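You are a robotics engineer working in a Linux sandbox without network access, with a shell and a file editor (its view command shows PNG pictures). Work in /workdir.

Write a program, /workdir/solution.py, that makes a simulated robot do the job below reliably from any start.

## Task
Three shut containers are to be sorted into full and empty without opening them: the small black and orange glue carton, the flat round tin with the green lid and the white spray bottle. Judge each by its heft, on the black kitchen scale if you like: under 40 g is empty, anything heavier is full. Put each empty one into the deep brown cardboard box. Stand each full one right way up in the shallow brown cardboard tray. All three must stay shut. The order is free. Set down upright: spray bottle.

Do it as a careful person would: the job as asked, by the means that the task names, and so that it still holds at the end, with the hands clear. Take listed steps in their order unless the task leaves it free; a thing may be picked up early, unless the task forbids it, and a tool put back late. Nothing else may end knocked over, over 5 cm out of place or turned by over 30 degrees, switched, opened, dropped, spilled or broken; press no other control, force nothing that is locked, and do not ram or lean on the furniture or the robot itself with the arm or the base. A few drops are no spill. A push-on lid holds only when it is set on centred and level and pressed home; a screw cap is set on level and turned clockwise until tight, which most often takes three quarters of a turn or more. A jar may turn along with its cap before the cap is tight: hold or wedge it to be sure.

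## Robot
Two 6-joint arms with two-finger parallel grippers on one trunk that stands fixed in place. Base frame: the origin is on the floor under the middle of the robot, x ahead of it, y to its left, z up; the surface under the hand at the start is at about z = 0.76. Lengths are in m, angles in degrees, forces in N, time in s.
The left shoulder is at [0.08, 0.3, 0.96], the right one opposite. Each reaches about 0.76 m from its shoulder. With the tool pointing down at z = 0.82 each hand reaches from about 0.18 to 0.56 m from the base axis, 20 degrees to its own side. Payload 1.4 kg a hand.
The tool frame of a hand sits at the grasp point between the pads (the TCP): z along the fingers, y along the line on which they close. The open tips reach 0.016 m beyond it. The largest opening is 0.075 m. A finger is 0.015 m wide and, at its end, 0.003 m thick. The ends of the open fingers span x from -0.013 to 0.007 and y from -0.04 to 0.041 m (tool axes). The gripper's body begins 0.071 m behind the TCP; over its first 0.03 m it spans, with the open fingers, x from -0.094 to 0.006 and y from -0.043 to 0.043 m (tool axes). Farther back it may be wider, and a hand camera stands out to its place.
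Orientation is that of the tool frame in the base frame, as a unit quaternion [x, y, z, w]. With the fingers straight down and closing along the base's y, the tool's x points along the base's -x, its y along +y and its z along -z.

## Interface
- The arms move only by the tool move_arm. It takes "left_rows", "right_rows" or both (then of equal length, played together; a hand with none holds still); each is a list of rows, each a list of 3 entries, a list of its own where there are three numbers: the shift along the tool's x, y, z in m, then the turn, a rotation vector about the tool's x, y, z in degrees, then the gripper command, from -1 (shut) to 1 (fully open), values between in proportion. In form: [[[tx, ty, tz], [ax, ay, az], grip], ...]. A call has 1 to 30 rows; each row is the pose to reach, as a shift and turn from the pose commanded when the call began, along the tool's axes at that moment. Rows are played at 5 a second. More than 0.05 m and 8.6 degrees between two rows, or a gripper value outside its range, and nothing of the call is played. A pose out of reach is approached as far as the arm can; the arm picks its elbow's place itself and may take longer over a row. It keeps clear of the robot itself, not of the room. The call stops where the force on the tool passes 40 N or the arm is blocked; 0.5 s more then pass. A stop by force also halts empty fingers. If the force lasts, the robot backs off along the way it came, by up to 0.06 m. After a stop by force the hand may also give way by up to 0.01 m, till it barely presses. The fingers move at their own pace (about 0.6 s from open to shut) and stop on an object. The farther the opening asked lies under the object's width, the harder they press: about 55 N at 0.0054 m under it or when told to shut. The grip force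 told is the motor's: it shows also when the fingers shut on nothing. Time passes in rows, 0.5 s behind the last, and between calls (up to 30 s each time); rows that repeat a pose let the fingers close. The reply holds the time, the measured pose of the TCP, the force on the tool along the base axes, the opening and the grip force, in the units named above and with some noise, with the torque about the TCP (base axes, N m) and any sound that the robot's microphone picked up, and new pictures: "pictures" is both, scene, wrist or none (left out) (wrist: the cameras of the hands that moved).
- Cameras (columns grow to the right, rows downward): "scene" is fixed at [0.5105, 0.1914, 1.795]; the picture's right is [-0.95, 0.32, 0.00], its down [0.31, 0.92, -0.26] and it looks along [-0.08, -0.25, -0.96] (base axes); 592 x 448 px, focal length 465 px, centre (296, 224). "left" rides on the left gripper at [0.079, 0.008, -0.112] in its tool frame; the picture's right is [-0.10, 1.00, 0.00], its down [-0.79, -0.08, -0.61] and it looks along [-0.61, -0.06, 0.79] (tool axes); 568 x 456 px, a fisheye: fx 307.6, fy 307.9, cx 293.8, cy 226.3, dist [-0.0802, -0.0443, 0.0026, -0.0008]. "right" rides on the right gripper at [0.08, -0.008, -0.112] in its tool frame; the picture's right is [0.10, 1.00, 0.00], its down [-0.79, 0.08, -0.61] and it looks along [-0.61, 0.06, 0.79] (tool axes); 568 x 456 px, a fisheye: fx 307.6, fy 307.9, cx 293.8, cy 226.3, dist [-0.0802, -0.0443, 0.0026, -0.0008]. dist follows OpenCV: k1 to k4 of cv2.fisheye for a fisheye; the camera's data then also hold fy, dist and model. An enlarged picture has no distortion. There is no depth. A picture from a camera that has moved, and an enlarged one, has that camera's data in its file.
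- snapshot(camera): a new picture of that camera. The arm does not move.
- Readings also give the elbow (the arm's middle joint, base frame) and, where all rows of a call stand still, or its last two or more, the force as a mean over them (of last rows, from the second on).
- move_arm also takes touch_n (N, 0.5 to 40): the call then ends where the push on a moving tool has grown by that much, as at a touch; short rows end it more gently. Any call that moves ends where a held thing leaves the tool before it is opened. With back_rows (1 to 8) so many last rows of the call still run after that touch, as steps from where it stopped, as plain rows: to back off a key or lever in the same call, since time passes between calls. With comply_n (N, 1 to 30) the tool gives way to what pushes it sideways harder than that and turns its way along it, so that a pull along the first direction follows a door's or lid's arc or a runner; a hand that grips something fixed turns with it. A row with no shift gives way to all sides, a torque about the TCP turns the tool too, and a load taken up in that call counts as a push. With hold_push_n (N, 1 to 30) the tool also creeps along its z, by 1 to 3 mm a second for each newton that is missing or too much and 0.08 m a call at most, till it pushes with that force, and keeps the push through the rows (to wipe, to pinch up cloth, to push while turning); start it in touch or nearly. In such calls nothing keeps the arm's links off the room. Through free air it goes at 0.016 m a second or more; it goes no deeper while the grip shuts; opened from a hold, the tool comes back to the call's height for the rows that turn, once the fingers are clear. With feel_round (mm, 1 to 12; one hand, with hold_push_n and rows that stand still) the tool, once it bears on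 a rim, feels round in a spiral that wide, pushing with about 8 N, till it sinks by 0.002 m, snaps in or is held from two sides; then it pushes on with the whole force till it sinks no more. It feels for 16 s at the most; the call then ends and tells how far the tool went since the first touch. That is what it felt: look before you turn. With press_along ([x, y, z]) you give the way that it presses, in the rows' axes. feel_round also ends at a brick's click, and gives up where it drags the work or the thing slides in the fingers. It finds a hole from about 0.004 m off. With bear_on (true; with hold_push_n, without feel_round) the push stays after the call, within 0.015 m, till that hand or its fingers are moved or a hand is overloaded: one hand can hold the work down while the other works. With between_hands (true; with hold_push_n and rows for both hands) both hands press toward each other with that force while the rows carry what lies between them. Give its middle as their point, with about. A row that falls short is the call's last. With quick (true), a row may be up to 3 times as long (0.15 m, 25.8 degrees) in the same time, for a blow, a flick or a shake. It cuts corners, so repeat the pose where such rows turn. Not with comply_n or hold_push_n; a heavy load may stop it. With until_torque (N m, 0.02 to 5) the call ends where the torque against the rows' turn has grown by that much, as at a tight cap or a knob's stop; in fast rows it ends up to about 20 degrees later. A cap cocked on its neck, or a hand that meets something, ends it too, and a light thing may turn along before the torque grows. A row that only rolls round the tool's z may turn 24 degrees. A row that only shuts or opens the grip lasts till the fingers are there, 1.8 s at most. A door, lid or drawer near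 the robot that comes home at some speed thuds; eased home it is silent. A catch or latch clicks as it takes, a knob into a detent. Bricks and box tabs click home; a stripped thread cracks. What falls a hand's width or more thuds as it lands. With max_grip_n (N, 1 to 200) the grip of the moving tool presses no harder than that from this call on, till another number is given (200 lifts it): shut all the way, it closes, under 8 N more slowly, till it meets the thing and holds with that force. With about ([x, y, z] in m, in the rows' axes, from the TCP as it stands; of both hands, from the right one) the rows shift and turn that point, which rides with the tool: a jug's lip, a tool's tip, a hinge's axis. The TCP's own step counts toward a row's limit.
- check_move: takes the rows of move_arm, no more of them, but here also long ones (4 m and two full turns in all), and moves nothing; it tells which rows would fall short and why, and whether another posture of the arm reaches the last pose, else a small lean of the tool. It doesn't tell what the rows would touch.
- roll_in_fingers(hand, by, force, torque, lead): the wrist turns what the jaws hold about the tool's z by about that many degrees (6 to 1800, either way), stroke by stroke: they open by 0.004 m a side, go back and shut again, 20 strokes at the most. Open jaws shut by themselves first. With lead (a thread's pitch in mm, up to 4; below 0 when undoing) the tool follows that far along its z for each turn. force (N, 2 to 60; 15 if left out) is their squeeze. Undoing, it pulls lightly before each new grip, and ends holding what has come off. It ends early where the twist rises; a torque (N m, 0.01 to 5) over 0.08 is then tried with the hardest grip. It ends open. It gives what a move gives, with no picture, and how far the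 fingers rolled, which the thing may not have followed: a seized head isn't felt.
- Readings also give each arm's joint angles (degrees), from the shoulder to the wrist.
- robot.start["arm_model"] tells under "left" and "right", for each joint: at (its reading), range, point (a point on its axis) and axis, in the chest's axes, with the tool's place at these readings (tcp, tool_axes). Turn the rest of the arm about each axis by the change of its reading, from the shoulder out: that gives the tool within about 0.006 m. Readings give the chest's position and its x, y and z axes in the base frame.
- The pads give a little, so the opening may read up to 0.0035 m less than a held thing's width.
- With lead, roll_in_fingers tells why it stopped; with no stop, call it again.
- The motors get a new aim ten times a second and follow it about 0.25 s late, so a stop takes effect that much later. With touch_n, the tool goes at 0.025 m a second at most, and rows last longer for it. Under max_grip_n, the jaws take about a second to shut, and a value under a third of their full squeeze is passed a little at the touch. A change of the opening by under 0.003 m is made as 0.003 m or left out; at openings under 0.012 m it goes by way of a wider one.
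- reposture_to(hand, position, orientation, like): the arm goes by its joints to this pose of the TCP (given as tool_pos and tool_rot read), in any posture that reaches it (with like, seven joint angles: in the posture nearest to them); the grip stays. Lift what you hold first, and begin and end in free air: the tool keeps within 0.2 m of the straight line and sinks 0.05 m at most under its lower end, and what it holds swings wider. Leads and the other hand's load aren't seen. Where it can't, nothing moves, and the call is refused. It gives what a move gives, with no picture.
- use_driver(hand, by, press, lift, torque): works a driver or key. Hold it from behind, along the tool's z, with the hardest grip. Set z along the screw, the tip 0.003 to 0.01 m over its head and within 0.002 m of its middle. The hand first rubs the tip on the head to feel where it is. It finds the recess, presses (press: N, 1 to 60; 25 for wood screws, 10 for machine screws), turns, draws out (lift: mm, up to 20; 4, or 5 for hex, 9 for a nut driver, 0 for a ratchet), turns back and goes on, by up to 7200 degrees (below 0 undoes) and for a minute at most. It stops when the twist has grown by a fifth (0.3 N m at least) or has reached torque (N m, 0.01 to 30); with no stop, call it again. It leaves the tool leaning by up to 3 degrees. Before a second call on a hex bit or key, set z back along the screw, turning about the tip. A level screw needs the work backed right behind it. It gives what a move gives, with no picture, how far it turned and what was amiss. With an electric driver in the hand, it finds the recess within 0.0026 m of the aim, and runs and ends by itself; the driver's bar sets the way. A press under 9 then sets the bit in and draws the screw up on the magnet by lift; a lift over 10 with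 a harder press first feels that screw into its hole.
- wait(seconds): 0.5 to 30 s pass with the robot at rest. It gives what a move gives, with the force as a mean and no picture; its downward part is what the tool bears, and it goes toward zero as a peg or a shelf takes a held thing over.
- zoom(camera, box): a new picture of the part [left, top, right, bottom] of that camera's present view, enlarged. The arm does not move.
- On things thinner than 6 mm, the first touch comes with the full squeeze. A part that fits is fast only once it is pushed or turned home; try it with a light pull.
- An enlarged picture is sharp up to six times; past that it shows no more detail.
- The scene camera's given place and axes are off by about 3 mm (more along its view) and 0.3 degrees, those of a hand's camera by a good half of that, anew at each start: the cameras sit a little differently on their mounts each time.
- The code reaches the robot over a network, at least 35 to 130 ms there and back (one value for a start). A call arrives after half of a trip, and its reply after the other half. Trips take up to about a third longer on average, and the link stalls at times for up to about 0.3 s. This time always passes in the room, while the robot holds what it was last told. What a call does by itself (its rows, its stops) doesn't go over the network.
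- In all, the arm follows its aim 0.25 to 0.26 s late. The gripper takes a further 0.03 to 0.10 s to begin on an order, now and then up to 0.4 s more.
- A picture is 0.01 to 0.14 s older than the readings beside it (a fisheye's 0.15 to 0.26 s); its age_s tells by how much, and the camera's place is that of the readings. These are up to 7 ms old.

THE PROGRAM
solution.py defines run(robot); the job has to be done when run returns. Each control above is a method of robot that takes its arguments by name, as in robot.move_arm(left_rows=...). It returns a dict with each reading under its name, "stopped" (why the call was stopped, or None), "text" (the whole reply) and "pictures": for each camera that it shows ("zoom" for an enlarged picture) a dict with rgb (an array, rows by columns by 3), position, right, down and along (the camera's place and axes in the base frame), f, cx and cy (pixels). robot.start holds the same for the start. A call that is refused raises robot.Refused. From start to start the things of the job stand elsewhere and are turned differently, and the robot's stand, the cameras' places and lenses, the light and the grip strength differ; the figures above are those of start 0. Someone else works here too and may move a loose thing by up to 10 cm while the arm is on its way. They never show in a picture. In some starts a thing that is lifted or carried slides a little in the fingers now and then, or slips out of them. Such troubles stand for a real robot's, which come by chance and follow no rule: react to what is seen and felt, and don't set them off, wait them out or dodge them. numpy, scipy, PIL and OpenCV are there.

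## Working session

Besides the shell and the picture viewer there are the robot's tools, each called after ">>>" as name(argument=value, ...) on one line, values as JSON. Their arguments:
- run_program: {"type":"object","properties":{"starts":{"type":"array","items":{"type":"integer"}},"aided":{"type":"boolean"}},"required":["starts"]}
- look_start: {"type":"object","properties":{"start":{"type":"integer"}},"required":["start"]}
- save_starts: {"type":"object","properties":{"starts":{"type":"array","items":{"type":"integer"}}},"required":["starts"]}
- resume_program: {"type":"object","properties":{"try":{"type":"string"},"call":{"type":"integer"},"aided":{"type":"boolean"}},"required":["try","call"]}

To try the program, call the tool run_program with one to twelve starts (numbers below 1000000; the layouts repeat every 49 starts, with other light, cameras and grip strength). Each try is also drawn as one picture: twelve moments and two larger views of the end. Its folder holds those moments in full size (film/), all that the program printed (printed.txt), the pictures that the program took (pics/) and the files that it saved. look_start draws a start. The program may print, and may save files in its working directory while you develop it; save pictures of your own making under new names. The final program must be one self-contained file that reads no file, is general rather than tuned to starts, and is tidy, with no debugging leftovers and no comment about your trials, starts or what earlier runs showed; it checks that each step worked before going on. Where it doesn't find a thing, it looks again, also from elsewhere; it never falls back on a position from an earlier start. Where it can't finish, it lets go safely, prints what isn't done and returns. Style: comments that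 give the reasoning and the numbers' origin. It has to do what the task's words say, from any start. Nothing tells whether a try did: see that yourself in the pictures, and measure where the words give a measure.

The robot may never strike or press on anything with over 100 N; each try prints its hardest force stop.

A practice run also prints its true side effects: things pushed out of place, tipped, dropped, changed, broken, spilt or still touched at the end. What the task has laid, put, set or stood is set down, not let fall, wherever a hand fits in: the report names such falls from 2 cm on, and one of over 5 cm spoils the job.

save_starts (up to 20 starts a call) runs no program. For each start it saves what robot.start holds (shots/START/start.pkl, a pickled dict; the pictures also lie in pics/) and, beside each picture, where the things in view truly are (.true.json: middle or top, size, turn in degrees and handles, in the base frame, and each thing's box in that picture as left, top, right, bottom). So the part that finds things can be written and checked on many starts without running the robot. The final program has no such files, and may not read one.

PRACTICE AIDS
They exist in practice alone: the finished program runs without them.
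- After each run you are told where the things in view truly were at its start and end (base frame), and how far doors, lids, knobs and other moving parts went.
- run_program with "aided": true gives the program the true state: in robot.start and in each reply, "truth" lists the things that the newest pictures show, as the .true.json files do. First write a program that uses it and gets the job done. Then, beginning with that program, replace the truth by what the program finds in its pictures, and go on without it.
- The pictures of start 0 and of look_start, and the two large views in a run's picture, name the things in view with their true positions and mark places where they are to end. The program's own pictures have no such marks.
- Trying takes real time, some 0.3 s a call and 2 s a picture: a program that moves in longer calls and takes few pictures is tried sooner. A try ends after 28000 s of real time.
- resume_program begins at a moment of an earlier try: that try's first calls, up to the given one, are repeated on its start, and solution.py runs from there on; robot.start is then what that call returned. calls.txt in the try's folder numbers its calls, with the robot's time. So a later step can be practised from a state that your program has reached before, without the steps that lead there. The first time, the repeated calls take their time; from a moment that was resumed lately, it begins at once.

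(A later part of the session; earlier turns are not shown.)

```bash
cd /workdir; cat src/20_vision.py src/25_display.py
```

```text
# ---------------------------------------------------------------------------------------------
# Seeing
# ---------------------------------------------------------------------------------------------

def step_strength(change, step):
    """How well a change of colour fits the expected step: its size, less where it runs against."""
    size = norm(change, axis=-1)
    return np.where(np.any(step, axis=-1), (size + (change * step).sum(axis=-1)) / 2, size)


def sample(image, pixels):
    """Bilinear samples at an array of (column, row); a pixel's middle is at +0.5."""
    if not pixels.size:
        return np.zeros(pixels.shape[:-1] + image.shape[2:])
    grid = (pixels.reshape(len(pixels), -1, 2) - 0.5).astype(np.float32)
    values = cv2.remap(image, grid[..., 0], grid[..., 1], cv2.INTER_LINEAR)
    return values.reshape(pixels.shape[:-1] + image.shape[2:])


class View:
    """A picture with its camera. `usable` is 0 where the robot or the lens's rim is in the way."""

    def __init__(self, picture):
        self.rgb = picture["rgb"]
        self.eye = np.array(picture["position"], float)
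        self.axes = rotation(rotation_vector(
            np.array([picture["right"], picture["down"], picture["along"]]).T))
        self.focal = np.array([picture["f"], picture.get("fy", picture["f"])])
        self.centre = np.array([picture["cx"], picture["cy"]])
        self.fisheye = picture.get("dist")
        # Logarithms turn a shadow into a plain offset of the brightness; the 8 tames dark grain.
        log = np.log(cv2.GaussianBlur(self.rgb.astype(np.float32), (0, 0), 0.7) + 8)
        self.colour = np.dstack([log.mean(axis=-1), 2 * (log[..., 0] - log[..., 1]),
                                 1.5 * (log[..., 1] - log[..., 2])])
        self.usable = np.zeros(self.rgb.shape[:2], np.float32)
        self.usable[3:-3, 3:-3] = 1
        if self.fisheye is not None:
            rows, columns = np.indices(self.usable.shape)
            off_axis = np.hypot(columns - self.centre[0], rows - self.centre[1])
            self.usable[off_axis > 0.88 * self.focal[0]] = 0

    def project(self, points):
        seen = (np.asarray(points) - self.eye) @ self.axes
        if self.fisheye is None:
            return self.centre + self.focal * seen[..., :2] / np.maximum(seen[..., 2:], 1e-3)
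        aside = norm(seen[..., :2], axis=-1, keepdims=True) + 1e-12
        angle = np.minimum(np.arctan2(aside, seen[..., 2:]), 1.25)  # the lens model folds back later
        bent = angle * np.polyval([*self.fisheye[::-1], 1], angle ** 2)
        return self.centre + self.focal * seen[..., :2] * bent / aside

    def shift(self, change, pivot):
        """Move the camera: a rotation vector about the pivot, then a shift."""
        spin = rotation(change[:3])
        self.eye, self.axes = pivot + spin @ (self.eye - pivot) + change[3:], spin @ self.axes

    def block_out(self, corners):
        """Mark what a convex body covers as unusable (its chords are sampled, as they bend)."""
        chords = corners[:, None, None] + (corners[None, :, None] - corners[:, None, None]) \
            * np.linspace(0, 1, 5)[:, None]
        hull = cv2.convexHull(self.project(chords.reshape(-1, 3)).astype(np.int32))
        cv2.fillConvexPoly(self.usable, hull, 0)

    def shows(self, points, things=()):
        shown = sample(self.usable, self.project(points)) > 0.5
        for thing in things:
            shown &= ~thing.hides(points, self.eye)
        return shown

    def normals(self, edges):
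        """Pixels, inward normals and lengths in the picture of these edge samples."""
        pixels = self.project(edges[:, 0])
        along = self.project(edges[:, 0] + edges[:, 1]) - pixels
        normal = unit(along[:, ::-1] * [-1, 1])
        inward = self.project(edges[:, 0] + 0.001 * edges[:, 2]) - pixels
        normal[(normal * inward).sum(axis=1) < 0] *= -1
        return pixels, normal, norm(along, axis=1)

    def nearest_edges(self, pixels, normal, steps, reach):
        """Offset along each normal of the best edge within reach, and its clearness (0 to 1)."""
        offsets = np.arange(-reach - 1, reach + 1.01, 0.5)
        line = pixels[:, None] + normal[:, None] * offsets[:, None]
        sideways = normal[:, None, ::-1] * [-1, 1]
        profile = sum(sample(self.colour, line + k * sideways) for k in (-1.5, 0, 1.5)) / 3
        strength = step_strength((profile[:, 4:] - profile[:, :-4]) / 2, steps[:, None])
        offsets = offsets[2:-2]
        # The root keeps a strong edge nearby from drawing the match off a fair one right here.
        peak = strength >= np.maximum(np.roll(strength, 1, axis=1), np.roll(strength, -1, axis=1))
        peak[:, [0, -1]] = False
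        best = (peak * np.sqrt(strength.clip(0)) * np.exp(-(offsets / reach) ** 2)).argmax(axis=1)
        found = np.take_along_axis(strength * peak, best[:, None], axis=1)[:, 0]
        return offsets[best], np.clip((found - GRAIN) / (CLEAR_EDGE - GRAIN), 0, 1)


GRAIN, CLEAR_EDGE = 0.015, 0.06    # change of log colour per pixel: the table's grain, a real edge
CELL = 0.0025                      # cell of the search grid: about one pixel of the scene camera


def edge_map(slopes, direction, step):
    """Where a picture has an edge whose inside lies in that direction (0 to 1, a cell's leeway)."""
    cos, sin = np.cos(direction), np.sin(direction)
    across = step_strength(cos * slopes[0] + sin * slopes[1], step)
    along = norm(cos * slopes[1] - sin * slopes[0], axis=-1)
    return cv2.dilate(np.clip((across - along) / CLEAR_EDGE, 0, 1).astype(np.float32), np.ones((2, 2)))


def candidates(view, name, shape, area, count=4):
    """The best places for a shape standing on the table within (x0, x1, y0, y1).

    Redrawn as if seen from straight above at the height of the shape's plan, the picture shows
    that plan in its true size wherever it is, so only place and turn have to be tried.
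    """
    pad = int(shape.radius / CELL) + 2
    xs, ys = (np.arange(low - pad * CELL, high + pad * CELL, CELL) for low, high in (area[:2], area[2:]))
    grid = np.stack(np.meshgrid(xs, ys, TABLE + shape.plan[0, 0, 2], indexing="ij"), axis=-1)[:, :, 0]
    pixels = view.project(grid)
    pitch = norm(pixels[len(xs) // 2, 1:] - pixels[len(xs) // 2, :-1], axis=-1).mean()
    flat = sample(cv2.GaussianBlur(view.colour, (0, 0), max(0.1, 0.4 * pitch)), pixels)
    usable = cv2.erode(sample(view.usable, pixels), np.ones((3, 3))) > 0.9
    slopes, maps = np.gradient(flat, axis=(0, 1)), {}
    yaws = np.arange(0, shape.period + 1e-9, 2 * CELL / shape.radius)
    best = np.zeros((len(xs) - 2 * pad, len(ys) - 2 * pad), np.float32)
    best_yaw = best.copy()
    for yaw in yaws:
        score = np.zeros_like(best)
        for point, _, inward, step in shape.plan:
            sector = round((np.arctan2(inward[1], inward[0]) + yaw) * 8 / np.pi) % 16
            if (sector, *step) not in maps:
                # What is out of sight counts as a faint edge: neither for nor against the place.
                maps[(sector, *step)] = np.where(usable, edge_map(slopes, sector * np.pi / 8, step),
                                                 np.float32(0.25))
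            i, j = np.round((turn(2, yaw) @ point)[:2] / CELL).astype(int) + pad
            score += maps[(sector, *step)][i:i + score.shape[0], j:j + score.shape[1]]
        best_yaw[score > best] = yaw
        best = np.maximum(best, score)
    found = []
    for _ in range(count):
        i, j = np.unravel_index(best.argmax(), best.shape)
        place = (xs[i + pad] - CELL / 2, ys[j + pad] - CELL / 2, TABLE)  # dilation adds half a cell
        found.append((best[i, j] / len(shape.plan), Thing(name, place, best_yaw[i, j], shape)))
        best[max(0, i - 5):i + 6, max(0, j - 5):j + 6] = 0
    return found


def visible_edges(view, thing, others):
    """The thing's edges that this view should show, and what share of them all that is."""
    edges = thing.edges(view.eye)
    edges = edges[~thing.hides(edges[:, 0], view.eye)]
    shown = view.shows(edges[:, 0], [other for other in others if other.name != thing.name])
    length = norm(edges[:, 1], axis=1)
    return edges[shown], length[shown].sum() / (length.sum() + 1e-9)


def fit(view, things, leeways, others, reaches, camera=None):
    """Move things, and the camera if it has a prior, until their edges lie on the picture's.

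    leeways: for each thing, how far off its place may be. reaches: the search width in pixels of
    each round. camera: (pivot, covariance, change made so far) of the camera's pose.
    Returns the fitted things, the camera's whole change and the covariance of that.
    """
    pivot, covariance, change = camera or (view.eye, np.eye(6) * 1e-12, np.zeros(6))
    state = np.r_[change, np.zeros(3 * len(things))]
    prior = np.diag(np.r_[np.zeros(6), np.outer(leeways, [1, 1, 6]).ravel() ** -2.0])
    prior[:6, :6] = np.linalg.inv(covariance)
    fitted, information = list(things), prior
    for reach in reaches:
        rows, offsets, weights = [], [], []
        for k, thing in enumerate(fitted):
            edges = visible_edges(view, thing, others)[0]
            if len(edges) < 4:
                continue
            pixels, normal, length = view.normals(edges)
            offset, clear = view.nearest_edges(pixels, normal, edges[:, 3], reach)
            pull = np.stack([((view.project(edges[:, 0] + nudge) - pixels) * normal).sum(axis=1) / 1e-5
                             for nudge in np.eye(3) * 1e-5], axis=1)
            row = np.zeros((len(edges), len(state)))
            row[:, :3], row[:, 3:6] = np.cross(pull, edges[:, 0] - pivot), -pull
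            row[:, 6 + 3 * k:9 + 3 * k] = np.c_[pull[:, :2], np.cross(edges[:, 0] - thing.place, pull)[:, 2]]
            rows.append(row)
            offsets.append(offset)
            weights.append(clear * length / 10)       # ten pixels of edge count as one measurement
        if not rows:
            break
        rows, offsets, weights = np.vstack(rows), np.concatenate(offsets), np.concatenate(weights)
        step = np.zeros(len(state))
        for _ in range(4):                            # edges that fit badly lose their say
            trust = weights / (1 + ((offsets - rows @ step) / (0.3 + reach / 4)) ** 2)
            information = rows.T @ (rows * trust[:, None]) + prior
            step = np.linalg.solve(information, rows.T @ (trust * offsets) - prior @ state)
        state += step
        view.shift(step[:6], pivot)
        pivot = pivot + step[3:6]
        fitted = [thing.moved(np.append(delta[:2], 0), delta[2] * (thing.shape.period > 0))
                  for thing, delta in zip(things, state[6:].reshape(-1, 3))]
    return fitted, state[:6], np.linalg.inv(information)[:6, :6]


def support(view, thing, others):
    """The share of the thing's visible edges that the picture bears out, and the share visible."""
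    edges, share = visible_edges(view, thing, others)
    if len(edges) < 4:
        return 0.0, 0.0
    pixels, normal, length = view.normals(edges)
    # The shapes are good to about 1.5 mm, which is several pixels from close by.
    leeway = max(1.0, 0.0015 * view.focal[0] / norm(edges[:, 0] - view.eye, axis=1).mean())
    offset, clear = view.nearest_edges(pixels, normal, edges[:, 3], 2 * leeway)
    return np.average(clear * (abs(offset) <= leeway), weights=length + 1e-9), share


Match = collections.namedtuple("Match", "score view things borne change after")


def register(view, things, target, others, pivot, before):
    """The Match of a hand camera's pose and the things' places that best explains its picture.

    `before` is the covariance of the pose (a turn about the pivot, then a shift), and only the
    target may be much out of place. A fit is easily caught by the wrong one of several parallel
    edges, so it is begun from many poses.
    """
    known = {thing.name: thing.place for thing in things}

    def attempt(things, change, reaches):
        trial = copy.copy(view)
        trial.shift(change, pivot)
        leeways = [0.008 if thing.name == target else 0.002 for thing in things]
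        things, change, after = fit(trial, things, leeways, others, reaches, (pivot + change[3:], before, change))
        borne, shares = np.reshape([support(trial, thing, others) for thing in things], (-1, 2)).T
        # Chance alone bears out about 0.3 of any outline. Unlikely changes count against a match.
        score = (borne - 0.3) @ (shares * [1 + (thing.name == target) for thing in things])
        unlikely = change @ np.linalg.solve(before, change) + sum(
            (norm(thing.place - known[thing.name]) / 0.008) ** 2 for thing in things)
        return Match(score - 0.01 * unlikely, trial, things, borne, change, after)

    # First a grid of turns about the lens, as wide as the doubt; a fit reaches about 2 degrees.
    distance = next((norm(thing.place - view.eye) for thing in things if thing.name == target), 0.3)
    doubt = np.sqrt(np.trace(before[:3, :3]) / 3 + (np.trace(before[3:, 3:]) / 3 + 0.004 ** 2) / distance ** 2)
    grid = rad(2.5) * np.array(list(itertools.product(range(-4, 5), repeat=2)))
    best = max((attempt(things, np.r_[spin, np.cross(view.eye - pivot, spin)], (10, 6, 3))
                for spin in grid[norm(grid, axis=1) < 2.5 * doubt] @ view.axes[:, :2].T), key=lambda match: match.score)
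    # Then hops in all directions from the best so far and, if it is fairly sure, from the expected pose.
    random = np.random.default_rng(0)
    for k in range(24):
        hop = random.multivariate_normal(np.zeros(6), before) * min(1.5, rad(2) / doubt)
        nudged = [thing.moved(np.append(random.normal(0, 0.004, 2), 0) * (thing.name == target)) for thing in things]
        start = hop if k % 3 == 0 and doubt < rad(2) else hop + best.change
        reaches = (6, 4, 3, 2) if k % 2 else (16, 10, 6, 3, 2)
        best = max(best, attempt(nudged, start, reaches), key=lambda match: match.score)
    # What the picture doesn't bear out has been moved, and must have no say.
    return attempt([new if new.name == target else old for old, new, borne in zip(things, best.things, best.borne)
                    if borne > 0.4], best.change, (4, 3, 2))


def tint(view, thing, corners, others):
    """The colour of an oblong on the thing, or None if most of it is out of sight."""
    shares = np.array(list(itertools.product(np.linspace(0, 1, 7), repeat=2)))
    points = thing.world(corners[0] + shares @ (corners[[1, 3]] - corners[0]))
    shown = view.shows(points, [other for other in others if other.name != thing.name])
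    return np.median(sample(view.colour, view.project(points[shown])), axis=0) if shown.mean() > 0.5 else None


def tints_fit(view, thing, others):
    """False if a patch of the thing is in view and has the wrong colour."""
    return all((colour := tint(view, thing, corners, others)) is None or np.all((colour > least) & (colour < most))
               for corners, (least, most) in thing.shape.tints)


# The display's characters, traced from enlarged pictures: 10 rows of 7 cells, ink from 0 to 9.
GLYPHS = {
    "0": "0477740 3763683 6710286 7710177 7700178 7700178 7710177 6720286 3764682 0377730",
    "1": "0267400 4667400 4237400 0037400 0037400 0037400 0037400 0037400 2357633 6777777",
    "2": "1477751 4753685 4510187 0000386 0002772 0037730 0376200 3761000 6754444 6777777",
    "3": "0478751 4863685 3510286 0000384 0037840 0025773 0000187 5610188 5864686 1477751",
    "4": "0003760 0016760 0055660 0262660 0540660 3610660 6533773 5666776 0000660 0000660",
    "5": "3778884 4843331 5820000 5835530 5877884 3310287 0000078 4500187 5864784 1577740",
    "6": "0266651 2663574 4620121 6612310 6666773 6631376 6610067 5610177 3753575 0367741",
    "7": "5666676 3333476 0000472 0002750 0005610 0037400 0056100 0265000 0374000 0463000",
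    "8": "1578751 5842585 6710286 4731484 0587850 3753584 7710187 7710188 5742586 1577751",
    "9": "1467740 4753673 6610176 6600177 5720377 2676677 0132177 2310275 4754772 1567620",
    "g": "1688467 5952598 8810188 8800078 8810188 6941498 2898588 0121088 4851496 1688861",
}


def right_way_round(view, scale, others):
    """The slab looks alike from both ends. The display is at the pale one, else at the hidden one."""
    def paleness(scale):
        slab, display = (tint(view, scale, oblong(x - 0.009, x + 0.009, -0.027, 0.027, 0.018), others)
                         for x in (DISPLAY_X + 0.03, DISPLAY_X))
        # The display is some 2.5 times as bright as the slab. If in doubt, a scale faces its user.
        return (0.35 if slab is None or display is None else display[0] - slab[0]) + 0.05 * np.cos(scale.yaw)
    return max(scale, scale.moved(spin=np.pi), key=paleness)


def glyphs_shown(view, scale):
    """The characters on the display from left to right, each as ink in 10 rows of 7 cells."""
    cell = 0.0002
    down, right = np.mgrid[-0.0114:0.0114:cell, -0.0294:0.0294:cell]
    spots = np.stack([DISPLAY_X - down, -right, np.full(down.shape, 0.018)], axis=-1)
    if not view.shows(scale.world(spots[::20, ::20].reshape(-1, 3))).all():
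        return []
    grey = sample(view.rgb.mean(axis=-1).astype(np.float32), view.project(scale.world(spots)))
    paper = cv2.morphologyEx(grey, cv2.MORPH_CLOSE, np.ones((25, 25)))    # wider than any stroke
    ink = 1 - grey / (paper + 1)
    ink = np.clip(ink / max(np.percentile(ink, 97), 0.1), 0, 1)
    _, _, boxes, _ = cv2.connectedComponentsWithStats((ink > 0.5).astype(np.uint8))
    # Real characters keep off the frame and cover more than 6 square mm.
    return [cv2.resize(ink[y:y + h, x:x + w], (7, 10), interpolation=cv2.INTER_AREA)
            for x, y, w, h, area in sorted(map(tuple, boxes[1:]))
            if area * cell ** 2 > 6e-6 and x > 0 and x + w < ink.shape[1]]


def read_display(view, scale):
    """Grams on the display, or None unless it clearly shows digits and a g."""
    text = ""
    for glyph in glyphs_shown(view, scale):
        likeness, character = max(
            (np.corrcoef(glyph.ravel(), [int(c) for c in cells.replace(" ", "")])[0, 1], character)
            for character, cells in GLYPHS.items())
        text += character if likeness > 0.85 else "?"
    return int(text[:-1]) if text.endswith("g") and text[:-1].isdigit() else None
```

```bash
cd /workdir; cat src/30_arm.py
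```

```text
# ---------------------------------------------------------------------------------------------
# The arms. A "pose" is (x, y, z, heading, tilt) of the TCP: the fingers close along a level
# line and point down, leaning by the tilt towards the heading. A carried thing stays upright
# as long as the tilt stays the same.
# ---------------------------------------------------------------------------------------------

SIDES = {"left": 1, "right": -1}
# Link sizes, read off robot.start["arm_model"]. Of its seven joint angles the third never moves.
MOVING_JOINTS = [0, 1, 3, 4, 5, 6]
UPPER_ARM, FOREARM, WRIST_LINK = 0.264, np.array([0.245, 0, 0.06]), 0.074
WRIST_TO_TCP = np.array([0.044, 0, 0.1663])
# The joints' ranges, less room for the allowances below and for keeping off stretched postures.
JOINT_LOW, JOINT_HIGH = rad([-100, -60, 23, -76, 15, -113]), rad([100, 110, 168, 85, 165, 113])
RESERVE = rad(3)                   # of that room, what a move may use up once it is under way
# Measured by holding a load and by approaching one pose from both sides.
STIFFNESS = np.array([80, 80, 80, 10, 10, 10.0])                   # N m per radian
FLEX = 0.0006                      # m per N by which a loaded hand hangs lower than it is read
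STICTION = rad([0.2, 0.65, 0.5, 0.5, 0.35, 0.3])
PARKED = rad([-55, -20, 60, 70, 90, 0])       # swung outwards and up, out of the scene camera's way
WIDE_OPEN = 0.075
LENS = np.array([0.08, 0, -0.112])            # the hand's camera in the tool frame
BALL = unit([way for way in itertools.product((-1, 0, 1), repeat=3) if any(way)])
# How wrong the readings may be (standard deviations): joint offsets, the tool's turn and shift,
# the base's shift, and last a turn and a shift that hold only near the present posture.
ERROR_SIZES = np.r_[rad([1, 1, 1, 2, 2, 2]), rad([2] * 3), [0.008] * 3, [0.01] * 3,
                    rad([0.4] * 3), [0.002] * 3]


class Trouble(Exception):
    """A step did not go as planned; the job goes on from a fresh look."""


def arm_base(side):
    return np.array([0.06, 0.3 * side, 0.96])


def forward(side, joints):
    """TCP, tool axes, and points along the arm (shoulder, elbow, forearm's end, wrist, its motor)."""
    q = np.moveaxis(joints, -1, 0)
    plane = turn(2, -side * q[0])
    shoulder = arm_base(side) + 0.02 * plane[..., 0]
    elbow = shoulder + UPPER_ARM * (plane @ turn(1, q[1]))[..., 2]
    forearm = plane @ turn(1, q[1] + q[2] - np.pi / 2)
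    knuckle, link = elbow + forearm @ FOREARM, forearm @ turn(1, q[3])
    wrist = knuckle + WRIST_LINK * link[..., 0]
    axes = link @ turn(2, side * (q[4] - np.pi / 2)) @ turn(0, -side * q[5]) @ turn(1, np.pi / 2)
    points = np.stack([shoulder, elbow, knuckle, wrist, wrist + 0.045 * link[..., 2]], axis=-2)
    return wrist + axes @ WRIST_TO_TCP, axes, points


def inverse(side, tcp, axes):
    """Joint angles for TCP places and tool axes, elbow up.

    Where the arm is up to a centimetre too short it reaches as far as it can; beyond that, NaN.
    """
    wrist = tcp - axes @ WRIST_TO_TCP - arm_base(side)
    swing = np.arctan2(wrist[..., 1], wrist[..., 0])
    local = turn(2, -swing) @ axes
    yaw = np.arcsin(local[..., 1, 2].clip(-1, 1))
    pitch = np.arctan2(-local[..., 2, 2], local[..., 0, 2])
    rest = turn(2, -yaw) @ turn(1, -pitch) @ local
    out = np.hypot(wrist[..., 0], wrist[..., 1]) - 0.02 - WRIST_LINK * np.cos(pitch)
    up = wrist[..., 2] + WRIST_LINK * np.sin(pitch)
    fore = norm(FOREARM)
    cosine = (out ** 2 + up ** 2 - UPPER_ARM ** 2 - fore ** 2) / (2 * UPPER_ARM * fore)
    bend = np.where(np.hypot(out, up) < UPPER_ARM + fore + 0.01, np.arccos(cosine.clip(-1, 0.99)), np.nan)
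    shoulder = np.arctan2(out, up) - np.arctan2(fore * np.sin(bend), UPPER_ARM + fore * np.cos(bend))
    elbow = bend + np.arctan2(FOREARM[2], FOREARM[0])
    return np.stack([-side * swing, shoulder, elbow, pitch - shoulder - elbow + np.pi / 2,
                     np.pi / 2 + side * yaw, -side * np.arctan2(rest[..., 2, 1], rest[..., 1, 1])], axis=-1)


def pose_axes(poses):
    return turn(2, poses[..., 3]) @ turn(1, np.pi - poses[..., 4])


def raised(poses, by):
    return poses + np.multiply.outer(by, [0, 0, 1, 0, 0])


def finger_outline(gap):
    """Corners of both fingers in the tool frame: three-cornered plates that thicken to the root."""
    levels = [(0.016, -0.013, 0.003), (0, -0.027, 0.008), (-0.025, -0.05, 0.015), (-0.05, -0.095, 0.028)]
    return [np.array([(x, side * (gap / 2 + y), z) for z, back, thick in levels
                      for x in (0.007, back) for y in (0, thick)]) for side in (1, -1)]


@functools.cache
def hand_balls(gap):
    """The hand as balls (x, y, z, radius) in the tool frame, sized from pictures of it."""
    balls = []
    for z, back, thick in [(0.0145, -0.013, 0.003), (0.007, -0.021, 0.006), (-0.002, -0.029, 0.009),
                           (-0.013, -0.039, 0.012), (-0.026, -0.051, 0.016), (-0.042, -0.08, 0.026)]:
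        r = thick / 2
        for x in np.linspace(0.007 - r, back + r, 2 + int((0.007 - back) / (0.005 + thick))):
            balls += [(x, side * (gap / 2 + r), z, r) for side in (1, -1)]
    balls += [(x, y, -0.066, 0.012) for x in np.linspace(-0.084, -0.004, 6)
              for y in np.linspace(-0.036, 0.036, 5)]                                   # racks
    balls += [(x, y, -0.093, 0.022) for x in (-0.074, -0.044, -0.014) for y in (-0.022, 0, 0.022)]
    balls += [(-0.044, 0, z, 0.035) for z in (-0.12, -0.145)]                           # wrist
    balls += [(x, 0, -0.125, 0.012) for x in (0.01, 0.03, 0.05)] + [(0.085, 0, -0.12, 0.026)]  # camera
    return np.array(balls)


class Arm:
    """One arm: its readings, what is known of their errors, and moves that allow for soft joints."""

    def __init__(self, robot, name):
        self.robot, self.name, self.side = robot, name, SIDES[name]
        self.errors, self.doubt = np.zeros(21), np.diag(ERROR_SIZES ** 2)
        self.looked_from = None        # joints at the last look with the hand's camera
        self.grasp = None              # how it holds a thing, if it does
        self.way_out = None            # a pose to back off to, while the hand is at a thing
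        self.load = 0.0                # the weight that the commands allow for
        self.trim = np.zeros(6)        # and what they add to that, learnt on the way
        self.grip = 1.0
        self.note(robot.start)
        self.command, self.lead = self.joints, np.zeros(6)

    def note(self, reply):
        self.joints = rad(np.array(reply[self.name + "_joint angles"])[MOVING_JOINTS])
        self.tcp = np.array(reply[self.name + "_tool_pos"])
        self.axes = Rotation.from_quat(reply[self.name + "_tool_rot"]).as_matrix()
        self.gap = reply[self.name + "_finger_gap"]
        exact = inverse(self.side, self.tcp, self.axes)     # the pose is read finer than the angles
        if np.all(abs(exact - self.joints) < rad(0.3)):
            self.joints = exact

    def truly(self, joints, errors=None):
        """Where the TCP, the tool's axes and the arm really are at these readings."""
        e = self.errors if errors is None else errors
        tcp, axes, points = forward(self.side, joints + e[:6])
        shift = e[12:15] + e[18:] - FLEX * self.load * UP
        return tcp + axes @ e[9:12] + shift, axes @ rotation(e[6:9] + e[15:18]), points + shift

    def joints_for(self, poses, slack=0.0):
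        """The readings at which the hand really is in these poses; NaN where it can't be."""
        e, slack = self.errors, max(slack, RESERVE if self.grasp else 0.0)
        axes = pose_axes(poses) @ rotation(e[6:9] + e[15:18]).T
        shift = e[12:15] + e[18:] - FLEX * self.load * UP
        joints = inverse(self.side, poses[..., :3] - shift - axes @ e[9:12], axes) - e[:6]
        within = np.all((joints > JOINT_LOW - slack) & (joints < JOINT_HIGH + slack), axis=-1, keepdims=True)
        return np.where(within, joints, np.nan)

    def pose(self):
        tcp, axes, _ = self.truly(self.joints)
        heading = np.arctan2(-axes[0, 1], axes[1, 1])
        return np.r_[tcp, heading, np.arctan2(axes[:, 2] @ turn(2, heading)[:, 0], -axes[2, 2])]

    def bodies(self, whole):
        """Corners of the convex pieces that cover the hand in pictures, or the `whole` arm."""
        tcp, axes, links = self.truly(self.joints)
        pieces = [*finger_outline(self.gap), block(-0.097, 0.009, -0.048, 0.048, -0.1, -0.056)]
        pieces = [tcp + (corners + 0.003 * unit(corners - corners.mean(axis=0))) @ axes.T for corners in pieces]
        if whole:
            rods = [(*links[k:k + 2], 0.055) for k in range(4)]
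            rods += [(links[3], tcp + axes @ [-0.044, 0, -0.09], 0.05),
                     (tcp + axes @ [0, 0, -0.125], tcp + axes @ [0.09, 0, -0.12], 0.026)]
            pieces += [np.vstack([a + radius * BALL, b + radius * BALL]) for a, b, radius in rods]
        return pieces

    def expect(self):
        """Before a look: how the errors act on the hand's pose here, and that pose's covariance."""
        if self.looked_from is not None:
            # The local errors fade over some 30 degrees of joint travel.
            kept = np.exp(-norm(self.joints - self.looked_from) / rad(30))
            fade = np.r_[np.ones(15), np.full(6, kept)]
            self.errors = self.errors * fade
            self.doubt = self.doubt * np.outer(fade, fade) + np.diag((1 - fade ** 2) * ERROR_SIZES ** 2)
        self.looked_from = self.joints
        tcp, axes, _ = self.truly(self.joints)
        nudged = [self.truly(self.joints, self.errors + nudge) for nudge in np.eye(21) * 1e-5]
        effect = np.array([np.r_[rotation_vector(a @ axes.T), p - tcp] for p, a, _ in nudged]).T / 1e-5
        return effect, effect @ self.doubt @ effect.T

    def learn(self, effect, before, change, after):
        """Kalman update: a look has moved the hand's pose by `change` and shrunk its covariance."""
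        gain = self.doubt @ effect.T @ np.linalg.inv(before)
        self.errors = self.errors + gain @ change
        self.doubt = self.doubt - gain @ (before - after) @ gain.T

    def sag(self, joints):
        """How far each joint gives under one newton hanging from the TCP."""
        height = forward(self.side, joints)[0][..., 2]
        lever = np.stack([forward(self.side, joints + nudge)[0][..., 2] - height
                          for nudge in np.eye(6) * 1e-5], axis=-1) / 1e-5
        return -lever / STIFFNESS

    def check(self, reply):
        """Note what a move has led to, and raise Trouble if it was stopped or the thing is gone."""
        self.note(reply)
        stopped = reply["stopped"] or ""
        # That stop halts the fingers too, so then their opening doesn't show the loss.
        slipped = self.holds() and (self.gap < self.grasp.width / 2 or "left the tool" in stopped)
        if slipped:
            self.grasp.slipped = True
        if slipped or stopped:
            self.bear(0.0 if slipped else self.load)
            self.anchor(self.joints - self.load * self.sag(self.joints))      # a stop changes the command
            raise Trouble(f"the {self.grasp.held.name} has slipped out" if slipped
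                          else f"the {self.name} arm was {stopped}")

    def holds(self):
        return self.grasp is not None and not self.grasp.slipped

    def bear(self, load):
        self.load, self.trim = load, np.zeros(6)

    def play(self, commands, strides):
        """Command a path in joint space at so many metres a row, starting and ending softly."""
        commands = np.vstack([self.command, commands])
        tcp, axes, _ = forward(self.side, commands)
        turned = norm(rotation_vector(axes[1:] @ np.swapaxes(axes[:-1], 1, 2)), axis=1)
        # 3.3 radians to the metre keep a 4 cm stride under the limit of 8.6 degrees a row.
        steps = np.maximum(norm(np.diff(tcp, axis=0), axis=1), turned / 3.3)
        way = np.r_[0, np.cumsum(steps / strides + 1e-9)]
        count = int(way[-1]) + 3
        pace = np.minimum(1, np.minimum(np.arange(1, count + 1), np.arange(count, 0, -1)) / 2.9)
        marks = np.r_[np.cumsum(pace) / pace.sum() * way[-1], way[-1]]
        stations = np.stack([np.interp(marks, way, angles) for angles in commands.T], axis=1)
        for part in np.array_split(stations, -(-len(stations) // 30)):
            origin, frame, _ = forward(self.side, self.command)
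            tcp, axes, _ = forward(self.side, part)
            rows = [[shift.tolist(), np.degrees(spin).tolist(), self.grip]
                    for shift, spin in zip((tcp - origin) @ frame, rotation_vector(frame.T @ axes))]
            reply = self.robot.move_arm(**{self.name + "_rows": rows})
            self.command = part[-1]
            self.check(reply)

    def creep(self, joints, learning=0.5):
        """One short step with a heavy thing in hand; what it misses by is made up in the next.

        Under 7 N the hand hangs some 8 cm and 15 degrees below its command. move_arm takes such a
        lag for a blockage and then lets the load sink, so these steps go by the joints instead.
        """
        friction = STICTION * (1 + 0.07 * self.load)          # it grows by half under 7 N
        self.lead = friction * np.clip((joints - self.joints) / rad(0.3), -1, 1)
        self.check(self.anchor(joints + self.lead + self.trim - self.load * self.sag(joints)))
        self.trim = self.trim + learning * (joints - self.joints)

    def follow(self, path, strides, trim=0.0):
        """Follow a joint path, leading each joint by its stiction."""
        path = np.atleast_2d(path)
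        if np.isnan(path).any():
            raise Trouble(f"the {self.name} arm can't reach along its way")
        if self.load:
            for joints in path:
                self.creep(joints)
                if norm(forward(self.side, joints)[0] - self.tcp) > 0.03:
                    self.bear(self.load)
                    raise Trouble(f"the {self.grasp.held.name} has met something")
        else:
            leans = [np.zeros(6)]
            for move in np.diff(np.vstack([self.joints, path]), axis=0):
                leans.append(np.clip(leans[-1] + move / rad(0.2), -1, 1))
            self.lead = STICTION * leans[-1]
            self.play(path + STICTION * leans[1:] + trim, strides)

    def heft(self):
        """The weight that hangs from the hand, judged by how far the joints have given way."""
        sag, given = self.sag(self.joints) / STICTION, (self.joints - self.command + self.lead) / STICTION
        return sag @ given / (sag @ sag)

    def relax(self):
        """Hand the load over to what it stands on, by drawing the command back to where the hand is."""
        steps = np.linspace(self.command, self.joints, 2 + int(self.load / 2))[1:]
        self.bear(0.0)
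        for joints in steps:
            self.check(self.anchor(joints))

    def way_to(self, start, end):
        """Poses on the straight line; the heading turns by way of the arm's own direction."""
        ends = np.array([start, end])
        share = np.linspace(0, 1, 2 + int(max(norm(end[:3] - start[:3]) / 0.012,
                                              abs(wrap(end[3] - start[3])) / 0.1)))
        poses = start + np.outer(share, end - start)
        bearing = np.arctan2(*(poses[:, :2] - arm_base(self.side)[:2]).T[::-1])
        poses[:, 3] = bearing + np.interp(share, [0, 1], wrap(ends[:, 3] - bearing[[0, -1]]))
        return poses

    def go(self, pose, stride, within=None, tries=3):
        """Go straight to a pose and, if asked, correct until the TCP is that near. Returns the miss."""
        path = self.joints_for(self.way_to(self.pose(), pose)[1:], RESERVE)
        self.follow(path, stride)
        trim = 0.0
        for _ in range(tries if within else 0):
            if norm(self.pose()[:3] - pose[:3]) < within:
                break
            trim = trim + 0.5 * (path[-1] - self.joints)
            self.follow(path[-1], stride, trim)
        return self.pose()[:3] - pose[:3]

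    def open(self, gap):
        self.grip = float(np.clip(2 * gap / WIDE_OPEN - 1, -1, 1))
        self.note(self.robot.move_arm(**{self.name + "_rows": [[[0, 0, 0], [0, 0, 0], self.grip]] * 2}))

    def shut(self, force):
        self.grip = -1.0
        self.note(self.robot.move_arm(**{self.name + "_rows": [[[0, 0, 0], [0, 0, 0], -1]] * 4},
                                      max_grip_n=force))

    def anchor(self, joints):
        """Give an absolute command; the relative rows after it then count from a known pose."""
        tcp, axes, _ = forward(self.side, joints)
        reply = self.robot.reposture_to(hand=self.name, position=tcp.tolist(),
                                        orientation=Rotation.from_matrix(axes).as_quat().tolist(),
                                        like=np.insert(np.degrees(joints), 2, 0).tolist())
        self.note(reply)
        self.command = joints
        return reply
```

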